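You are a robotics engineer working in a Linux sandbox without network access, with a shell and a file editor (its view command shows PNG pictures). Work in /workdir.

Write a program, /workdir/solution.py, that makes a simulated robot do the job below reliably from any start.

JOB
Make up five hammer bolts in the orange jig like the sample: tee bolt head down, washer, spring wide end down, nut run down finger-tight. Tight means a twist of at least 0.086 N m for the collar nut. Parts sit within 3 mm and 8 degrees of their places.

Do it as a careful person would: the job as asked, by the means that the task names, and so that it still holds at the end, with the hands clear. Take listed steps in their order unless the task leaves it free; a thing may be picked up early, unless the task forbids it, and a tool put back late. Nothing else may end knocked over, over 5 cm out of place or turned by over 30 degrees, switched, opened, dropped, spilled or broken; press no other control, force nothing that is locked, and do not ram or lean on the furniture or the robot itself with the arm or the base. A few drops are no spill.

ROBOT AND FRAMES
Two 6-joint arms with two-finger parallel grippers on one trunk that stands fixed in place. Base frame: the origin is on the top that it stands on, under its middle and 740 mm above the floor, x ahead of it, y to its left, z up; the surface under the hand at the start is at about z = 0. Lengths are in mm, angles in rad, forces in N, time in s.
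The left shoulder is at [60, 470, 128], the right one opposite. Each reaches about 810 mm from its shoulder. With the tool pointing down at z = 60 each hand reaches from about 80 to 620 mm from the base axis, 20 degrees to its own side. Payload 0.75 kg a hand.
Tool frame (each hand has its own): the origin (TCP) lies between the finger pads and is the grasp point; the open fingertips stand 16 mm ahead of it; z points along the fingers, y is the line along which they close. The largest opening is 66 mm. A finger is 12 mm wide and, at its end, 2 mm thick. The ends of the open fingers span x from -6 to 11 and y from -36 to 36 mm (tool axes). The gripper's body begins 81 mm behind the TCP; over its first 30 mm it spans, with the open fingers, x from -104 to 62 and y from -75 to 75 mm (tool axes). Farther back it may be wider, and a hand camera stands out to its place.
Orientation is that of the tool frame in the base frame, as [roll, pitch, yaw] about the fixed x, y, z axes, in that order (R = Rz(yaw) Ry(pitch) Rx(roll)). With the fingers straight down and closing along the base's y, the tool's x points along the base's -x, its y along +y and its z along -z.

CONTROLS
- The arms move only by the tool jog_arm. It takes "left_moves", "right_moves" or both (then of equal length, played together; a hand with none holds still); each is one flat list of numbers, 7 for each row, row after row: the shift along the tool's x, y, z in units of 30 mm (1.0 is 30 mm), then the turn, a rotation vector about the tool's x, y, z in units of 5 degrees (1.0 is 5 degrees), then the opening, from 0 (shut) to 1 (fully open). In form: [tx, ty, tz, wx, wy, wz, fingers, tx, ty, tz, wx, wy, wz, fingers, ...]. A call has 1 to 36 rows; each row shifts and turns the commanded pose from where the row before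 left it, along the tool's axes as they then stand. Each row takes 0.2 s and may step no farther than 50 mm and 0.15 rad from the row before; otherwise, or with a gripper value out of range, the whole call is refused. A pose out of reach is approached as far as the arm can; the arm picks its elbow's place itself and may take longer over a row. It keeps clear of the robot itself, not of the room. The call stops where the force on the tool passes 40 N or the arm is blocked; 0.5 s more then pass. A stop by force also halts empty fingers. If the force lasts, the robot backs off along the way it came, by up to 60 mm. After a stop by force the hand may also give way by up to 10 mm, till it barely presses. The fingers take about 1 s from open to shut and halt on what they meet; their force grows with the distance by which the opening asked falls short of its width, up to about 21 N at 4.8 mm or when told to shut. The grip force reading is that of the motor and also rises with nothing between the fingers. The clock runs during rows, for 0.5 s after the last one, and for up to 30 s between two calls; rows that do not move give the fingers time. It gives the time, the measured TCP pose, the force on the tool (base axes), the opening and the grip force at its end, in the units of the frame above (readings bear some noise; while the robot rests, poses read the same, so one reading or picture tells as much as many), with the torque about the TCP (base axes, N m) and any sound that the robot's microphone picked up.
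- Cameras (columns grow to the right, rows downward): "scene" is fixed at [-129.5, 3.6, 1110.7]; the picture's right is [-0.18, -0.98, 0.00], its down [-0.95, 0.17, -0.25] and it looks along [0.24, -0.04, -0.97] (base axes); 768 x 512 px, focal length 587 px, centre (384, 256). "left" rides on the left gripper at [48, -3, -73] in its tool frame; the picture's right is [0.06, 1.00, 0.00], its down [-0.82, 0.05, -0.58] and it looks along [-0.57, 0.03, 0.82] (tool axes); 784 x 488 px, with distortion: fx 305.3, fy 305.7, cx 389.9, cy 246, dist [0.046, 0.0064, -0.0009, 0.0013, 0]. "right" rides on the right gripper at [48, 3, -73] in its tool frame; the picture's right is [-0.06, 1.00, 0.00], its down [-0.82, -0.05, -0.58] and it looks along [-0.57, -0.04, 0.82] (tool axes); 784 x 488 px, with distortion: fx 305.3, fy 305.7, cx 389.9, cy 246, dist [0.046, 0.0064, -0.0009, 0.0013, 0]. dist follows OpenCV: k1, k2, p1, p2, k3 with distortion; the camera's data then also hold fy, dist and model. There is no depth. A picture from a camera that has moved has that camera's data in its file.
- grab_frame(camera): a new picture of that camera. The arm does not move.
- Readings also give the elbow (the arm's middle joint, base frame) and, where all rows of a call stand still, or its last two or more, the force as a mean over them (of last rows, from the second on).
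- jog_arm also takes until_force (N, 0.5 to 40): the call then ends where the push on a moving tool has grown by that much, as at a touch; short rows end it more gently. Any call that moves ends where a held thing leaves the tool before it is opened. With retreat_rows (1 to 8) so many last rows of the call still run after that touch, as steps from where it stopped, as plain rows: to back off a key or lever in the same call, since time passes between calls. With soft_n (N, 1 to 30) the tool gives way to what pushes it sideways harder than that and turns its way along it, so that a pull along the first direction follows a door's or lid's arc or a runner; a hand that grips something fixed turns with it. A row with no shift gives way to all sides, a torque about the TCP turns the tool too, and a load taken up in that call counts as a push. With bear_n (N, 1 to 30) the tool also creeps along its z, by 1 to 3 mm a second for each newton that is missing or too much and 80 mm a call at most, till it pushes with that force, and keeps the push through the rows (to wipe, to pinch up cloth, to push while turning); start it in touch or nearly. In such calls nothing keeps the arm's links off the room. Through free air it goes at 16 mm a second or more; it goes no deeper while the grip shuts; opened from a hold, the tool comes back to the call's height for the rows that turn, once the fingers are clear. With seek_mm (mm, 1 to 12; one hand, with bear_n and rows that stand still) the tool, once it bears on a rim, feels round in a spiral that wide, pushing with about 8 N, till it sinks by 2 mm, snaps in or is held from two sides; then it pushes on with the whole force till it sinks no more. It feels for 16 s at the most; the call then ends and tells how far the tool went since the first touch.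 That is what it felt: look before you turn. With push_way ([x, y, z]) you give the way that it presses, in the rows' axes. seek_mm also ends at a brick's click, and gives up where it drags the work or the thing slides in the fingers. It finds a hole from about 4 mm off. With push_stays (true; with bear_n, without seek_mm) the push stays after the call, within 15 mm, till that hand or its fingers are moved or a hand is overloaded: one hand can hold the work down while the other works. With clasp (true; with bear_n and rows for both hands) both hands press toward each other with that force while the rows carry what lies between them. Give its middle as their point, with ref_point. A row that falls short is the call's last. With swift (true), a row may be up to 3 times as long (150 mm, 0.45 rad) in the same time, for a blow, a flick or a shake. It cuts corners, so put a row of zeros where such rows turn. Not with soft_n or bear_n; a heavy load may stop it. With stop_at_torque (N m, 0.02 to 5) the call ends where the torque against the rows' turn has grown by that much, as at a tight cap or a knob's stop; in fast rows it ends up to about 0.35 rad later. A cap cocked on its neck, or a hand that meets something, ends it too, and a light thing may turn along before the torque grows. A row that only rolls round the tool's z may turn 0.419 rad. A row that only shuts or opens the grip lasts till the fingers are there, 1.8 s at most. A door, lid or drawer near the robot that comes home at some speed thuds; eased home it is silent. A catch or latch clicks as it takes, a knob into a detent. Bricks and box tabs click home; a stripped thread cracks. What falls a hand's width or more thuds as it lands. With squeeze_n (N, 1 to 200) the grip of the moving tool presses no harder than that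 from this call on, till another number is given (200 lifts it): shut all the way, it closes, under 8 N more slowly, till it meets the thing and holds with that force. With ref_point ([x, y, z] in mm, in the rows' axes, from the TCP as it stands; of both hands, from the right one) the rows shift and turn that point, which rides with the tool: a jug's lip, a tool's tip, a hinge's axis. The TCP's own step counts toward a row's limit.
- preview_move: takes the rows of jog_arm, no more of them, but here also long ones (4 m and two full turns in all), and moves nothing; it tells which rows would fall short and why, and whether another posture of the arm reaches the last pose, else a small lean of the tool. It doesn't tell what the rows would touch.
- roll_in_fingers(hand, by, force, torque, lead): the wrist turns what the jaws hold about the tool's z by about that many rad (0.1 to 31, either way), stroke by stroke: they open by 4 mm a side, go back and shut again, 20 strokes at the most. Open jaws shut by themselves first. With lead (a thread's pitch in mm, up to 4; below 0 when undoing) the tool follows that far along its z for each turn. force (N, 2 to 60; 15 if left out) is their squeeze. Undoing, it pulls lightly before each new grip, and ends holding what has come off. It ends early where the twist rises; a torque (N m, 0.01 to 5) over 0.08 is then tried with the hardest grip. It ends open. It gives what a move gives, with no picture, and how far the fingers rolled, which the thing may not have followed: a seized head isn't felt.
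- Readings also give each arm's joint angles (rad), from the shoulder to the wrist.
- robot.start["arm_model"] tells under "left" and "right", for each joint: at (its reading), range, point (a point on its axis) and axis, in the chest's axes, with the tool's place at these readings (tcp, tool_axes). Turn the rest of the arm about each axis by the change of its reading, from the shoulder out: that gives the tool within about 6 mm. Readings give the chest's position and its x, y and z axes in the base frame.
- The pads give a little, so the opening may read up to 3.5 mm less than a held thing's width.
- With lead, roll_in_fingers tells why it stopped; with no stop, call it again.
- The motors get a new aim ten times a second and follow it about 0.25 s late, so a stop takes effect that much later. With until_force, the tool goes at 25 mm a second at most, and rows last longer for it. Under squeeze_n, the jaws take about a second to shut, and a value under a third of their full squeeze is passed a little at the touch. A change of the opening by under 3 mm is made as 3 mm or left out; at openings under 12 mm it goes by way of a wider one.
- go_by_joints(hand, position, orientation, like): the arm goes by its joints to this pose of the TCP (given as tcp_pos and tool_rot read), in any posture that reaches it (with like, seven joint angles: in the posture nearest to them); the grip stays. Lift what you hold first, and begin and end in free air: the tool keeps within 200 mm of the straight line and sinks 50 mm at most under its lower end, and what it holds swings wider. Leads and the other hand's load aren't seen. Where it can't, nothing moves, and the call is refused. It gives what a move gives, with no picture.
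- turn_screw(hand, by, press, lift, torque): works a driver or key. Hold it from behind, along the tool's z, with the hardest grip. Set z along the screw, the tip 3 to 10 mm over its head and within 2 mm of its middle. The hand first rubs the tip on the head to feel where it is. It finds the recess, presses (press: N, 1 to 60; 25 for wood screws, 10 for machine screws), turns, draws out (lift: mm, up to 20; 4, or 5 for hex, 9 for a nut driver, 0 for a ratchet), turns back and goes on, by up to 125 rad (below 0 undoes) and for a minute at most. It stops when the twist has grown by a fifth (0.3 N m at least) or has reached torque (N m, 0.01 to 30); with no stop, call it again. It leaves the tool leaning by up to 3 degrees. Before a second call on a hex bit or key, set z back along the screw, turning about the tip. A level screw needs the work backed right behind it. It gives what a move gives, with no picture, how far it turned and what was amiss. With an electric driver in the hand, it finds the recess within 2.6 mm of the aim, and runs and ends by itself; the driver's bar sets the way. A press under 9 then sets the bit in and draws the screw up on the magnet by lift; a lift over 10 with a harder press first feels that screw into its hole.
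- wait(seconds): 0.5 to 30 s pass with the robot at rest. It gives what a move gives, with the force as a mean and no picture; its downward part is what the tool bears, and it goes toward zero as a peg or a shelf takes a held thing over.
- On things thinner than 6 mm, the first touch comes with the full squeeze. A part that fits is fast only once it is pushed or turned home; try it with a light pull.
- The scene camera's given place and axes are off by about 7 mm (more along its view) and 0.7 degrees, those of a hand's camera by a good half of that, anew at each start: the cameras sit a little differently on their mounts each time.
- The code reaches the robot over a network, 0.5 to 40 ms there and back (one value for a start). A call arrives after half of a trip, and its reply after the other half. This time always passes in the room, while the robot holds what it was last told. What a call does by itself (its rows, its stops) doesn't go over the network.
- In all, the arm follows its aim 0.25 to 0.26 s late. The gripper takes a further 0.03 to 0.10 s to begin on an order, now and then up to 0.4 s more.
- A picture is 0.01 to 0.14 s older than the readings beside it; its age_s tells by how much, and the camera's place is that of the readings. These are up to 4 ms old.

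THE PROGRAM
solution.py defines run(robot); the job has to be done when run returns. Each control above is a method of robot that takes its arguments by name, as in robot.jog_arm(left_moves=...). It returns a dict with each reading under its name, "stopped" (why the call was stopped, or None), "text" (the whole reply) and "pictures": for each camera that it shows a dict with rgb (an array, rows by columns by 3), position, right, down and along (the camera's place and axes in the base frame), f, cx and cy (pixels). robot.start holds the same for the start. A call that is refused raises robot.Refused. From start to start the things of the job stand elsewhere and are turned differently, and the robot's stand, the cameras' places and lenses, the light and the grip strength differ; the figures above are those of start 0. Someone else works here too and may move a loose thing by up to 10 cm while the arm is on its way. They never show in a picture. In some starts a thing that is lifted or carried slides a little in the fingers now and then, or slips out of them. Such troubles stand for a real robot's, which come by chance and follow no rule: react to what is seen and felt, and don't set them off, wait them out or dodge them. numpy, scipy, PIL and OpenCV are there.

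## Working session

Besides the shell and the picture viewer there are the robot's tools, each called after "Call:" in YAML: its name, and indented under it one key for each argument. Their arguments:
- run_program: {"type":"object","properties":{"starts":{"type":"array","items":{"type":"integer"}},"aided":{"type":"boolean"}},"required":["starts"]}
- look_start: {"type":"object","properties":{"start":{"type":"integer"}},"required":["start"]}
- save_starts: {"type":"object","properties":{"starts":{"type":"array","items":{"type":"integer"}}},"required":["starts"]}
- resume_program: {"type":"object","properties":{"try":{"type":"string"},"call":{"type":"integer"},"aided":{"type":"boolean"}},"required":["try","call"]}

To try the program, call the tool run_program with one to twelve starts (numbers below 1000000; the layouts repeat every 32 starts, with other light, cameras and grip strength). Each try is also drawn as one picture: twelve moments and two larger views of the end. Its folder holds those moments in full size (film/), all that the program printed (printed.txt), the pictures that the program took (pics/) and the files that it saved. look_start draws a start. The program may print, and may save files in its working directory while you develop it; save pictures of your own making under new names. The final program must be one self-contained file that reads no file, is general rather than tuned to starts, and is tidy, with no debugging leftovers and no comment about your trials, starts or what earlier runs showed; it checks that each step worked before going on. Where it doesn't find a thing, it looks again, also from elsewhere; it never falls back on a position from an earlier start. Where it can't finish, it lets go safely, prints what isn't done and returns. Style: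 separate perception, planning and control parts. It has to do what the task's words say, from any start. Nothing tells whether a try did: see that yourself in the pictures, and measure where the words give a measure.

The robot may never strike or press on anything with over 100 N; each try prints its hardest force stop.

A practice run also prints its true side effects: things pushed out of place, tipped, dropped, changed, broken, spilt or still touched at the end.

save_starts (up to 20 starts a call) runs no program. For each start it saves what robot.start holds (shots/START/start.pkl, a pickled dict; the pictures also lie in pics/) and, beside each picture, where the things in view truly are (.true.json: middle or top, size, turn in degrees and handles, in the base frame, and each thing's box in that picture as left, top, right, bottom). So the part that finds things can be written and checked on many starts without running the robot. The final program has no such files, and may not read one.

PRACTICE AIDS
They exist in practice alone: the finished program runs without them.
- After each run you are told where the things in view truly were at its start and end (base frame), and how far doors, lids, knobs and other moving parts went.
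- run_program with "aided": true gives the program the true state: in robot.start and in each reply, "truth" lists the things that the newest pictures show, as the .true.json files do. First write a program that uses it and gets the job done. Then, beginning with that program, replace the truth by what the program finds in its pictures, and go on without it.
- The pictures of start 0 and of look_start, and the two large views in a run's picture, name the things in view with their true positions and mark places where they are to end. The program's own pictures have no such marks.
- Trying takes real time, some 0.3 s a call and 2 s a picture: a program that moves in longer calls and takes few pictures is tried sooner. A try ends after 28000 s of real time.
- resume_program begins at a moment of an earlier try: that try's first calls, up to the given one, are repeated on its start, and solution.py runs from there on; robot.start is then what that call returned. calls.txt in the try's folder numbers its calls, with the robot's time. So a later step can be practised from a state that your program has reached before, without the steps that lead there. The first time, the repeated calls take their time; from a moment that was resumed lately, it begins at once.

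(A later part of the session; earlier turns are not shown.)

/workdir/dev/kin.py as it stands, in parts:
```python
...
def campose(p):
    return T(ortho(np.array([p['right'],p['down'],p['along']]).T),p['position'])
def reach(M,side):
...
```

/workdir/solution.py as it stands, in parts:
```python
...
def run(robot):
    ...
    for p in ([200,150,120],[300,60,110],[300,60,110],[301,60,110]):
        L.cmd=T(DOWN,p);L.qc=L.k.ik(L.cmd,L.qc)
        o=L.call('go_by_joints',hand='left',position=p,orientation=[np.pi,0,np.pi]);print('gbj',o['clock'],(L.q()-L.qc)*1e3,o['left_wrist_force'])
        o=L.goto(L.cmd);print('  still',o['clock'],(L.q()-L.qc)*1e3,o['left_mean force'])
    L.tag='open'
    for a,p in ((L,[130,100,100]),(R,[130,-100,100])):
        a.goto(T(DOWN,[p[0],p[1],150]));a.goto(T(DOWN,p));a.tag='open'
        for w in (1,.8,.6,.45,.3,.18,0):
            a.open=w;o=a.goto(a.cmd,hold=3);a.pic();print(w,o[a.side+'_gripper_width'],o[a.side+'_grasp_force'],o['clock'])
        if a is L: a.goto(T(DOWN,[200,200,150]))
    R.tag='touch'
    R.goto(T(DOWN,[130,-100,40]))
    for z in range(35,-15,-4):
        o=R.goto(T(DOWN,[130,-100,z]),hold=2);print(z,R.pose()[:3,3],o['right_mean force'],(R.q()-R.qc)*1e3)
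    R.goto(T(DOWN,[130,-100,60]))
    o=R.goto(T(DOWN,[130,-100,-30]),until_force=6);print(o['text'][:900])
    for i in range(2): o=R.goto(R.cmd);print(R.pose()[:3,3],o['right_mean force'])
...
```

View /workdir/tmp/a.png

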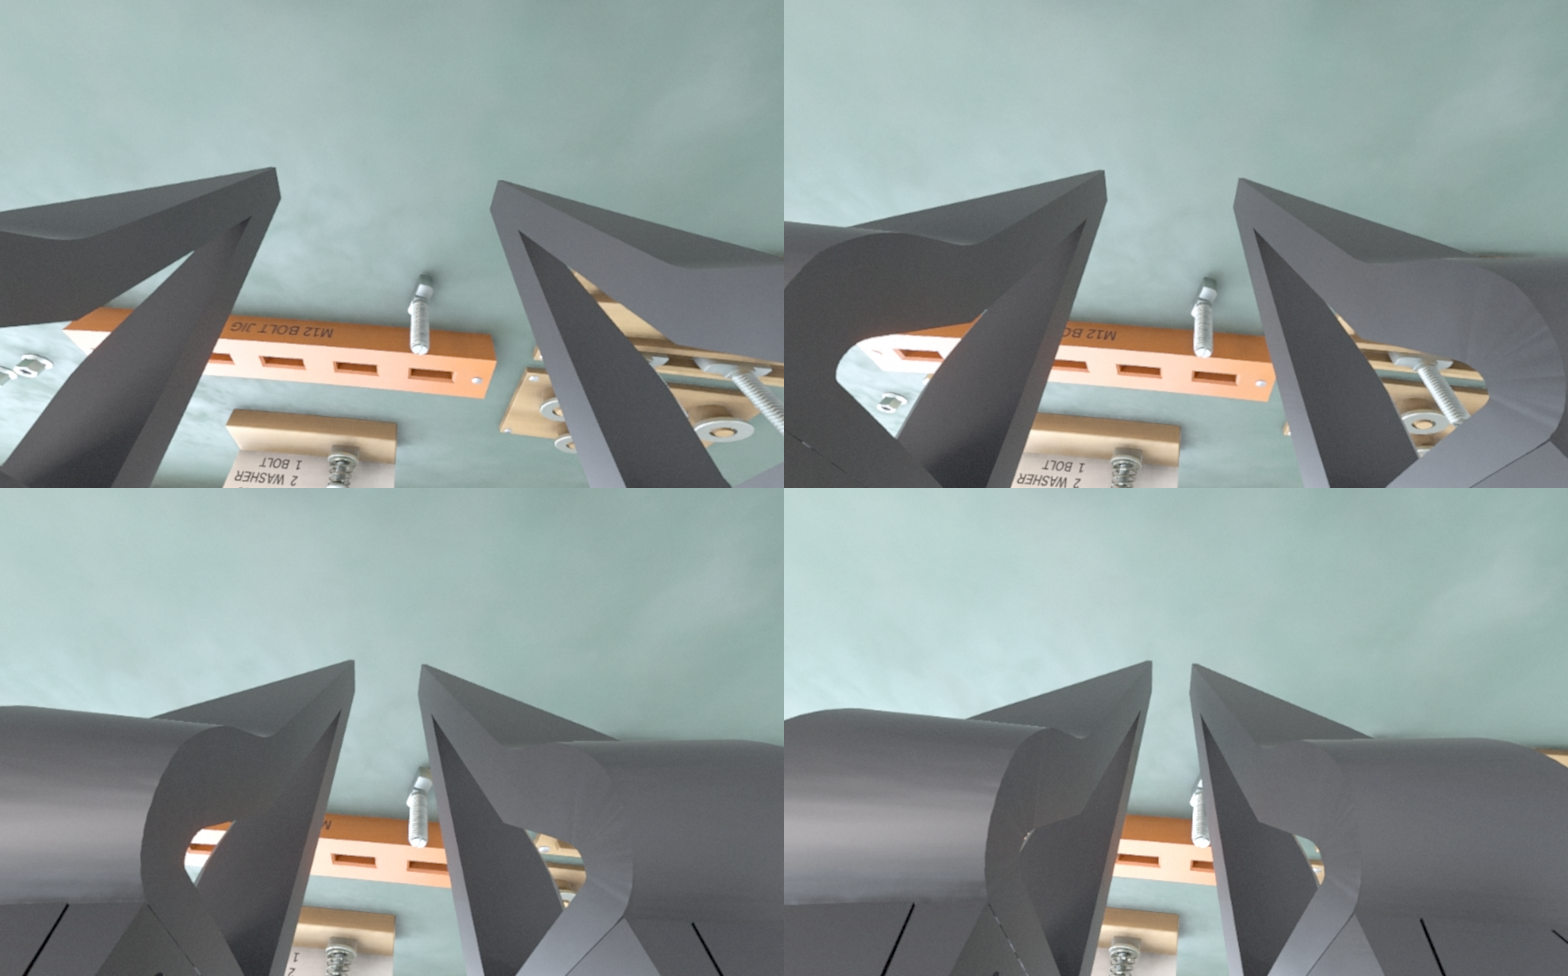

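```bash
mkdir -p /workdir/src; cd /workdir; cat > src/a_geometry.py <<'EOF'
import itertools
from dataclasses import dataclass, field
from functools import cached_property

import cv2
import numpy as np
from scipy.spatial.transform import Rotation

# =============================================================================
# Geometry
# =============================================================================

X, Y, Z = np.eye(3)
POINTING_DOWN = np.diag([-1.0, 1.0, -1.0])
DEGREE = np.pi / 180
POSE_STEPS = np.array([0.01] * 3 + [1e-4] * 3)


def turn(vector):
    return cv2.Rodrigues(np.array(vector, float))[0]


def turn_vector(rotation):
    return Rotation.from_matrix(rotation).as_rotvec()


def frame(position=(0, 0, 0), rotation=np.eye(3)):
    pose = np.eye(4)
    pose[:3, :3], pose[:3, 3] = rotation, position
    return pose


def frame_of_axes(position, axes):
    return frame(position, Rotation.from_matrix(np.transpose(axes)).as_matrix())


def inverse(pose):
    return frame(-pose[:3, 3] @ pose[:3, :3], pose[:3, :3].T)


def carry(pose, points):
    return np.asarray(points, float) @ pose[:3, :3].T + pose[:3, 3]


def shifted(pose, shift):
    return frame(pose[:3, 3] + shift, pose[:3, :3])


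def nudged(pose, step):
    """The pose shifted by step[:3] and turned about its own origin by step[3:]."""
    return frame(pose[:3, 3] + step[:3], turn(step[3:]) @ pose[:3, :3])


def difference(pose, other):
    """The step that nudges the other pose into this one."""
    return np.r_[pose[:3, 3] - other[:3, 3], turn_vector(pose[:3, :3] @ other[:3, :3].T)]


def length(vectors):
    return np.linalg.norm(vectors, axis=-1)


def unit(vectors):
    return vectors / np.maximum(length(vectors), 1e-9)[..., None]


def wrapped(angle, period=2 * np.pi):
    return (angle + period / 2) % period - period / 2


def bearing(vector):
    return np.arctan2(vector[1], vector[0])


def toward(angle):
    return np.array([np.cos(angle), np.sin(angle), 0.0])


def slopes(function, x, steps):
    """The value of a function and its Jacobian by finite differences."""
    value = function(x)
    return value, np.array([(function(x + d) - value) / d.sum() for d in np.diag(steps)]).T


class Chain:
    """The kinematics of one arm as its motors read them, in the base frame."""

    MOVING = [0, 1, 3, 4, 5, 6]

    def __init__(self, description, chest):
        self.home = np.array(description["at"])[self.MOVING]
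        self.limits = np.array(description["range"])[self.MOVING]
        self.points = np.array(description["point"])[self.MOVING] + chest
        self.axes = unit(np.array(description["axis"])[self.MOVING])
        self.tool = frame_of_axes(np.add(description["tcp"], chest), description["tool_axes"])
        self.shoulder = self.points[1]

    def forward(self, joints):
        """The tool's pose and its Jacobian."""
        pose, axes, points = np.eye(4), np.empty((6, 3)), np.empty((6, 3))
        for i, angle in enumerate(joints - self.home):
            axes[i], points[i] = pose[:3, :3] @ self.axes[i], carry(pose, self.points[i])
            rotation = turn(self.axes[i] * angle)
            pose = pose @ frame(self.points[i] - rotation @ self.points[i], rotation)
        pose = pose @ self.tool
        return pose, np.vstack([np.cross(axes, pose[:3, 3] - points).T, axes.T])

    def pose(self, joints):
        return self.forward(joints)[0]

    def solve(self, pose, seed):
        """The joint angles near the seed that give the pose, or None."""
        joints = np.array(seed, float)
        for _ in range(30):
            reached, jacobian = self.forward(joints)
            step = np.linalg.lstsq(jacobian, difference(pose, reached), rcond=None)[0]
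            joints += step * min(1.0, 0.5 / max(abs(step).max(), 1e-9))
            if abs(step).max() < 1e-5:
                return joints
        return None

    def sharpen(self, joints, pose):
        """Combines the rounded joint readings with the finer reading of the tool's pose."""
        reached, jacobian = self.forward(joints)
        weights = np.array([1 / 0.07] * 3 + [2000] * 3)
        system = np.vstack([jacobian * weights[:, None], np.eye(6) * 2000])
        wanted = np.r_[difference(pose, reached) * weights, np.zeros(6)]
        return joints + np.linalg.lstsq(system, wanted, rcond=None)[0]
EOF
cat > src/b_pictures.py <<'EOF'


# =============================================================================
# Perception: pictures and edges
# =============================================================================

class View:
    """A picture with its lens and with the camera's pose in the frame of interest."""

    def __init__(self, picture, pose=None):
        self.rgb = picture["rgb"]
        self.size = np.array(self.rgb.shape[1::-1])
        self.focal = np.array([picture["f"], picture.get("fy", picture["f"])])
        self.centre = np.array([picture["cx"], picture["cy"]])
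        self.distortion = np.array(picture.get("dist", np.zeros(5)), float)
        self.given = frame_of_axes(picture["position"], [picture[k] for k in ("right", "down", "along")])
        self.pose = self.given if pose is None else pose
        self.free = np.ones(self.rgb.shape[:2], bool)

    @property
    def eye(self):
        return self.pose[:3, 3]

    @cached_property
    def colour(self):
        return cv2.GaussianBlur(self.rgb.astype(np.float32), (0, 0), 0.7)

    def project(self, points, pose=None):
        pose = self.pose if pose is None else pose
        seen = (np.asarray(points, float) - pose[:3, 3]) @ pose[:3, :3]
        depth = np.maximum(seen[..., 2], 0.3 * length(seen))
        x, y = seen[..., 0] / depth, seen[..., 1] / depth
        k1, k2, p1, p2, k3 = self.distortion
        r = x * x + y * y
        gain = 1 + r * (k1 + r * (k2 + r * k3))
        bent = [x * gain + 2 * p1 * x * y + p2 * (r + 2 * x * x),
                y * gain + 2 * p2 * x * y + p1 * (r + 2 * y * y)]
        return np.stack(bent, -1) * self.focal + self.centre

    def on_level(self, pixels, height):
        """Where the rays through the pixels meet a level plane."""
        flat = (np.array(pixels, float).reshape(-1, 1, 2) - self.centre) / self.focal
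        flat = cv2.undistortPoints(flat, np.eye(3), self.distortion).reshape(-1, 2)
        rays = np.c_[flat, np.ones(len(flat))] @ self.pose[:3, :3].T
        return self.eye + rays * ((height - self.eye[2]) / np.minimum(rays[:, 2], -1e-3))[:, None]

    def lookup(self, image, pixels):
        columns, rows = (np.clip(np.rint(pixels[..., i]), 0, self.size[i] - 1).astype(int) for i in (0, 1))
        return image[rows, columns]

    def shows(self, pixels, border=4):
        inside = ((pixels >= border) & (pixels < self.size - border)).all(-1)
        return inside & self.lookup(self.free, pixels)

    def sample(self, pixels):
        pixels = pixels.astype(np.float32)
        return cv2.remap(self.colour, pixels[..., 0], pixels[..., 1], cv2.INTER_LINEAR,
                         borderMode=cv2.BORDER_REPLICATE)

    def edge_field(self, blur):
        """Per pixel, the edge's strength (0 to 1) times the cosine and sine of twice its angle."""
        cache = self.__dict__.setdefault("fields", {})
        if blur not in cache:
            dx, dy = (cv2.Sobel(self.colour, cv2.CV_32F, *order) / 8 for order in ((1, 0), (0, 1)))
            doubled = np.dstack([(dx * dx - dy * dy).sum(2), (2 * dx * dy).sum(2)])
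            knee = 1.5 + 0.035 * cv2.blur(self.colour.mean(2), (9, 9))
            doubled /= (length(doubled) + knee * knee)[..., None]
            cache[blur] = cv2.GaussianBlur(doubled, (0, 0), blur)
        return cache[blur]

    def outline(self, points, tangents, pose=None):
        """The pixels of edge points and the edges' normals in the picture."""
        pixels = self.project(points, pose)
        along = unit(self.project(points + 0.1 * tangents, pose) - pixels)
        return pixels, np.stack([-along[..., 1], along[..., 0]], -1)

    def agreement(self, pixels, normals, blur):
        """For each point, how well the picture has an edge with that normal there."""
        found = self.lookup(self.edge_field(blur), pixels)
        nx, ny = normals[..., 0], normals[..., 1]
        return found[..., 0] * (nx * nx - ny * ny) + found[..., 1] * 2 * nx * ny

    def trace(self, pixels, normals, reach, judge):
        """Searches along each normal for the edge that the judge rates best.

        Returns the edges' pixels and which of them were found."""
        offsets = np.arange(-reach - 3, reach + 3.01, 0.5)
        line = pixels[:, None] + normals[:, None] * offsets[:, None]
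        aside = normals[:, None, ::-1] * [1, -1]
        profile = sum(self.sample(line + aside * k) for k in (-1, 0, 1)) / 3
        strength, weight = judge(profile, offsets / reach)
        peak = (strength >= np.roll(strength, 1, 1)) & (strength >= np.roll(strength, -1, 1))
        merit = strength * weight * peak * (abs(offsets) <= reach) * self.shows(line)
        best = np.clip(merit.argmax(1), 1, len(offsets) - 2)
        rows = np.arange(len(best))
        before, top, after = (strength[rows, best + k] for k in (-1, 0, 1))
        finer = np.clip(0.5 * (before - after) / np.minimum(before - 2 * top + after, -1e-6), -1, 1)
        return pixels + normals * (offsets[best] + 0.5 * finer)[:, None], merit[rows, best] > 0


def rise(profile):
    """The slope along profiles that are sampled every half pixel, per pixel."""
    return sum(np.roll(profile, -k, 1) - np.roll(profile, k, 1) for k in (1, 2)) / 3


def any_edge(profile, nearness):
    strength = length(rise(profile))
    return strength, (strength > 2.5) * np.exp(-nearness ** 2) / np.sqrt(strength + 5)


def redness(colour):
    return (colour[..., 0] - colour[..., 1]) / (colour.sum(-1) + 20)


def segment(start, end, count):
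    """Edge points and their tangents along a straight piece."""
    start, end = np.array(start, float), np.array(end, float)
    shares = (np.arange(count) + 0.5) / count
    return start + np.outer(shares, end - start), np.tile(unit(end - start), (count, 1))


def circle(radius, height, count, start=0.0, end=2 * np.pi):
    angles = start + (np.arange(count) + 0.5) / count * (end - start)
    cos, sin = np.cos(angles), np.sin(angles)
    return np.c_[radius * cos, radius * sin, np.full(count, height)], np.c_[-sin, cos, 0 * cos]


def joined(pieces):
    return tuple(np.concatenate(column) for column in zip(*pieces))


def fit_edges(misses, x, steps, spread, scale, rounds=4):
    """Robust Gauss-Newton on the misses (pixels), with a prior that holds x near zero.

    Returns x, the misses, and the information that they give on x."""
    prior = np.diag(1 / np.square(spread))
    for _ in range(rounds):
        miss, jacobian = slopes(misses, x, steps)
        weighted = jacobian.T / (1 + (miss / scale) ** 2) / (0.7 * scale) ** 2
        information = weighted @ jacobian
        x = x - np.linalg.solve(information + prior, weighted @ miss + prior @ x)
    return x, misses(x), information
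EOF
cat > dev/load.py <<'EOF'
import glob,pickle,sys,os
def source(): return ''.join(open(f).read() for f in sorted(glob.glob('/workdir/src/*.py')))
exec(compile(source(),'ALL','exec'))
np.set_printoptions(precision=2,suppress=True,linewidth=200)
def mont(ims, cols, scale=1.0):
    ims=[cv2.resize(i,None,fx=scale,fy=scale,interpolation=cv2.INTER_AREA) if scale!=1 else i for i in ims]
    h=max(i.shape[0] for i in ims); w=max(i.shape[1] for i in ims)
    M=np.zeros(((len(ims)+cols-1)//cols*h,cols*w,3),np.uint8)
    for k,i in enumerate(ims):
        r,c=divmod(k,cols); M[r*h:r*h+i.shape[0],c*w:c*w+i.shape[1]]=i
    return M
def shot(s): return pickle.load(open(f'/workdir/shots/{s}/start.pkl','rb'))
def readpose(o,side): return frame(o[side+'_tcp_pos'],Rotation.from_euler('xyz',o[side+'_tool_rot']).as_matrix())
EOF
cat > tmp/fing.py <<'EOF'
exec(open('/workdir/dev/load.py').read())
st,LOG=pickle.load(open('runs/007_start0/log.pkl','rb'))
E=[e for e in LOG if e['name']=='grab_frame']
MO={a:np.mean([inverse(readpose(shot(s),a))@View(shot(s)['pictures'][a]).given for s in range(32)],0) for a in('left','right')}
print(MO['left'][:3].round(4),MO['right'][:3].round(4))
OFF={'left':[1.47,2.44,4.29,0,0,0],'right':[-1.3,1.63,-3.72,.002,.006,.005]}
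def cam(a,x): return MO[a]@frame(x[:3],turn(x[3:]))
C=cam('left',np.array(OFF['left']));v=View(E[0]['out']['pictures']['left'],C)
def ray(p):
    f=cv2.undistortPoints(((np.array(p,float)-v.centre)/v.focal).reshape(1,1,2),np.eye(3),v.distortion).ravel();return C[:3,:3]@np.r_[f,1]
def onplane(p,y): r=ray(p);return C[:3,3]+r*(y-C[1,3])/r[1]
print([onplane(p,-33) for p in((276,168),(280,197),(153,487))],[onplane(p,33) for p in((498,181),(491,210),(598,487))])
def tri(obs):
    A=0;b=0
    for p,w in obs:
        r=unit(ray(p));P=np.eye(3)-np.outer(r,r);A=A+P;b=b+P@(C[:3,3]+[0,w/2,0])
    return np.linalg.solve(A,b)
print('knee',tri([((75,240),66),((191,246),40),((270,249),20)]))
print('bulge top',tri([((106,233),40),((220,238),20),((276,242),12)]))
print('hole',tri([((52,372),40),((184,378),20),((237,378),12)]))
print('bulge out',tri([((141,370),20),((201,378),12)]))
print('root',tri([((150,417),20),((208,418),12)]))
for p in[(0,211),(150,229)]:print(ray(p))
print('C at 66,20', tri([((0,211),66),((150,229),20)]))
EOF
python3 tmp/fing.py
```

```text
[[  0.06  -0.82  -0.57  47.74]
 [  1.     0.05   0.03  -2.85]
 [  0.    -0.57   0.82 -73.61]] [[ -0.06  -0.82  -0.57  47.71]
 [  1.    -0.05  -0.03   2.86]
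 [  0.    -0.58   0.82 -73.34]]
[array([  7.63, -33.  ,  16.85]), array([ -1.47, -33.  ,  16.13]), array([-15.57, -33.  , -52.9 ])] [array([ 8.59, 33.  , 14.23]), array([-0.54, 33.  , 13.22]), array([-11.3 ,  33.  , -53.09])]
knee [ 19.17  -5.23 -39.09]
bulge top [ 27.28  -4.71 -48.73]
hole [ 18.75  -6.52 -56.49]
bulge out [ 23.29  -6.69 -59.13]
root [ 19.03  -7.06 -59.85]
[-0.56 -1.16  0.88]
[-0.58 -0.73  0.85]
C at 66,20 [ 11.94 -31.9  -23.68]
```

```bash
cd /workdir; cat > tmp/fing2.py <<'EOF'
exec(open('/workdir/tmp/fing.py').read().split('C=cam(')[0].replace('print(MO','#'))
def fmodel(p,w):
    xa,xb,za,zb,sa,e,xc,yc,cx,cy=p;out=[]
    for s in(-1,1):
        y=s*(w/2+e)
        out+=[segment([xa-sa*2,y,za-2],[xa-sa*50,y,za-50],30),segment([xa+1,y,za+(zb-za)/9],[xb-1,y,zb-(zb-za)/9],8),segment([xc+cx*2,s*(w/2+yc+cy*2),14],[xc+cx*32,s*(w/2+yc+cy*32),-16],24)]
    return joined(out)
p=np.array([-1,8,15.5,15.5,.18,0,8,1.5,.09,.5])
p[6:]=[8,1.5,.1,.6]
V=[]
for e in E:
    w=e['last'][e['side']+'_gripper_width']
    if w>25: V.append([View(e['out']['pictures'][e['side']]),e['side'],w,(0,e['side'])])
for s in range(1,32):
    d=shot(s)
    for a in OFF: V.append([View(d['pictures'][a]),a,66,(s,a)])
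def judge(profile,near):
    s=length(rise(profile)); return s,(s>2)*np.exp(-near**2/2)/np.sqrt(s+5)
def coarse(v,a,w,p):
    P,D=fmodel(p,w);g=np.arange(-10,10.1,1.);best=(-9,0)
    _,n=v.outline(P,D,MO[a])
    G=np.array(list(itertools.product(g,g,g)))
    sc=v.agreement(v.project(P[None]-G[:,None],MO[a]),n,3).mean(1)
    return np.r_[MO[a][:3,:3].T@G[sc.argmax()],0,0,0],sc.max()
# find C slope first
v=V[0][0];M=cam('left',np.array(OFF['left']));best=[]
for cy in np.arange(.2,1.1,.02):
    p[9]=cy;P,D=fmodel(p,66);best.append((v.agreement(*v.outline(P,D,M),2).mean(),cy))
p[9]=max(best)[1];print(p)
Xs={}
for v,a,w,k in V:
    if k not in Xs: Xs[k]=coarse(v,a,w,p)[0]
keys=list(Xs)
for it,r in enumerate((12,8,5,3,3,3)):
    n=len(p);H=np.zeros((n+6*len(keys),)*2);g=np.zeros(len(H));allr=[]
    for v,a,w,k in V:
        P,D=fmodel(p,w);u,nn=v.outline(P,D,cam(a,Xs[k]));e,ok=v.trace(u,nn,r,judge)
        f=lambda x:((v.project(fmodel(p+x[:n],w)[0],cam(a,Xs[k]+x[n:]))-e)*nn).sum(1)[ok]
        m,Jm=slopes(f,np.zeros(n+6),np.r_[[1e-3]*n,POSE_STEPS]);sc=max(r/4,.5);W=Jm.T/(1+(m/sc)**2)/sc**2/4
        i=np.r_[np.arange(n),n+6*keys.index(k)+np.arange(6)];H[np.ix_(i,i)]+=W@Jm;g[i]+=W@m;allr.append(np.median(abs(m)))
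    pr=np.r_[np.zeros(n),np.tile([1/2.5**2]*3+[1/.004**2]*3,len(keys))];x=np.r_[p,np.concatenate([Xs[k] for k in keys])]
    d=-np.linalg.solve(H+np.diag(pr+1e-3),g+pr*x);p=p+d[:n]
    for i,k in enumerate(keys): Xs[k]=Xs[k]+d[n+6*i:n+6*i+6]
    print(np.round(p,3).tolist(),np.median(allr),np.max(allr))
A=np.array([Xs[k] for k in keys])*[1,1,1,57,57,57];print(A[:6],A.mean(0),A.std(0),abs(A).max(0))
EOF
python3 tmp/fing2.py
```

```text
[-1.    8.   15.5  15.5   0.18  0.    8.    1.5   0.1   0.9 ]
[-1.339, 7.996, 16.073, 16.023, 0.171, 0.231, 10.255, -4.175, 0.243, 0.247] 1.0831828024238346 2.411280704662211
[-1.847, 8.005, 17.001, 16.918, 0.171, 0.564, 10.036, -3.566, 0.203, 0.436] 0.6414455473422932 2.9918632982298696
[-2.127, 8.01, 17.503, 17.394, 0.171, 0.75, 9.494, -1.32, 0.206, 0.427] 0.43321170285343913 1.400247808545845
[-2.262, 7.989, 17.737, 17.611, 0.171, 0.839, 9.265, -0.315, 0.214, 0.394] 0.25495447590946674 0.8960082009434643
[-2.338, 7.963, 17.863, 17.733, 0.171, 0.887, 9.224, -0.067, 0.215, 0.386] 0.17991207167506976 0.6695093959569877
[-2.356, 7.934, 17.893, 17.763, 0.171, 0.899, 9.215, -0.011, 0.215, 0.383] 0.15743073076010455 0.5909031778573961
[[ 1.    2.09  3.69 -0.06  0.08  0.01]
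 [-1.24  1.48 -4.27  0.19  0.11  0.2 ]
 [-1.13 -3.47  2.66  0.08 -0.24 -0.14]
 [-0.64 -3.41  1.43  0.09  0.1   0.01]
 [-1.31 -4.    4.49  0.11 -0.24  0.08]
 [ 3.96 -0.62  5.56 -0.04  0.19 -0.22]] [ 0.38 -0.01 -0.    0.01  0.04  0.02] [2.05 1.94 4.43 0.11 0.18 0.23] [ 4.63  4.1  10.02  0.27  0.39  0.53]
```

```bash
cd /workdir; ls -R src dev tmp | head -80; cat src/a_geometry.py
```

```text
dev:
__pycache__
drv.py
jig.py
kin.py
load.py
vis.py

dev/__pycache__:
drv.cpython-313.pyc
kin.cpython-313.pyc

src:
a_geometry.py
b_pictures.py

tmp:
D.pkl
V.pkl
a.png
an1.py
an2.py
an3.py
an4.py
an5.py
an6.py
an7.py
an8.py
an9.py
b.png
fing.py
fing2.py
m2.py
mont.py
mt.py
scene0.png
scene1.png
scene2.png
scene3.png
scene4.png
import itertools
from dataclasses import dataclass, field
from functools import cached_property

import cv2
import numpy as np
from scipy.spatial.transform import Rotation

# =============================================================================
# Geometry
# =============================================================================

X, Y, Z = np.eye(3)
POINTING_DOWN = np.diag([-1.0, 1.0, -1.0])
DEGREE = np.pi / 180
POSE_STEPS = np.array([0.01] * 3 + [1e-4] * 3)


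def turn(vector):
    return cv2.Rodrigues(np.array(vector, float))[0]


def turn_vector(rotation):
    return Rotation.from_matrix(rotation).as_rotvec()


def frame(position=(0, 0, 0), rotation=np.eye(3)):
    pose = np.eye(4)
    pose[:3, :3], pose[:3, 3] = rotation, position
    return pose


def frame_of_axes(position, axes):
    return frame(position, Rotation.from_matrix(np.transpose(axes)).as_matrix())


def inverse(pose):
    return frame(-pose[:3, 3] @ pose[:3, :3], pose[:3, :3].T)


def carry(pose, points):
    return np.asarray(points, float) @ pose[:3, :3].T + pose[:3, 3]


def shifted(pose, shift):
    return frame(pose[:3, 3] + shift, pose[:3, :3])


def nudged(pose, step):
    """The pose shifted by step[:3] and turned about its own origin by step[3:]."""
    return frame(pose[:3, 3] + step[:3], turn(step[3:]) @ pose[:3, :3])


def difference(pose, other):
    """The step that nudges the other pose into this one."""
    return np.r_[pose[:3, 3] - other[:3, 3], turn_vector(pose[:3, :3] @ other[:3, :3].T)]


def length(vectors):
    return np.linalg.norm(vectors, axis=-1)


def unit(vectors):
    return vectors / np.maximum(length(vectors), 1e-9)[..., None]


def wrapped(angle, period=2 * np.pi):
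    return (angle + period / 2) % period - period / 2


def bearing(vector):
    return np.arctan2(vector[1], vector[0])


def toward(angle):
    return np.array([np.cos(angle), np.sin(angle), 0.0])


def slopes(function, x, steps):
    """The value of a function and its Jacobian by finite differences."""
    value = function(x)
    return value, np.array([(function(x + d) - value) / d.sum() for d in np.diag(steps)]).T


class Chain:
    """The kinematics of one arm as its motors read them, in the base frame."""

    MOVING = [0, 1, 3, 4, 5, 6]

    def __init__(self, description, chest):
        self.home = np.array(description["at"])[self.MOVING]
        self.limits = np.array(description["range"])[self.MOVING]
        self.points = np.array(description["point"])[self.MOVING] + chest
        self.axes = unit(np.array(description["axis"])[self.MOVING])
        self.tool = frame_of_axes(np.add(description["tcp"], chest), description["tool_axes"])
        self.shoulder = self.points[1]

    def forward(self, joints):
        """The tool's pose and its Jacobian."""
        pose, axes, points = np.eye(4), np.empty((6, 3)), np.empty((6, 3))
        for i, angle in enumerate(joints - self.home):
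            axes[i], points[i] = pose[:3, :3] @ self.axes[i], carry(pose, self.points[i])
            rotation = turn(self.axes[i] * angle)
            pose = pose @ frame(self.points[i] - rotation @ self.points[i], rotation)
        pose = pose @ self.tool
        return pose, np.vstack([np.cross(axes, pose[:3, 3] - points).T, axes.T])

    def pose(self, joints):
        return self.forward(joints)[0]

    def solve(self, pose, seed):
        """The joint angles near the seed that give the pose, or None."""
        joints = np.array(seed, float)
        for _ in range(30):
            reached, jacobian = self.forward(joints)
            step = np.linalg.lstsq(jacobian, difference(pose, reached), rcond=None)[0]
            joints += step * min(1.0, 0.5 / max(abs(step).max(), 1e-9))
            if abs(step).max() < 1e-5:
                return joints
        return None

    def sharpen(self, joints, pose):
        """Combines the rounded joint readings with the finer reading of the tool's pose."""
        reached, jacobian = self.forward(joints)
        weights = np.array([1 / 0.07] * 3 + [2000] * 3)
        system = np.vstack([jacobian * weights[:, None], np.eye(6) * 2000])
        wanted = np.r_[difference(pose, reached) * weights, np.zeros(6)]
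        return joints + np.linalg.lstsq(system, wanted, rcond=None)[0]
```

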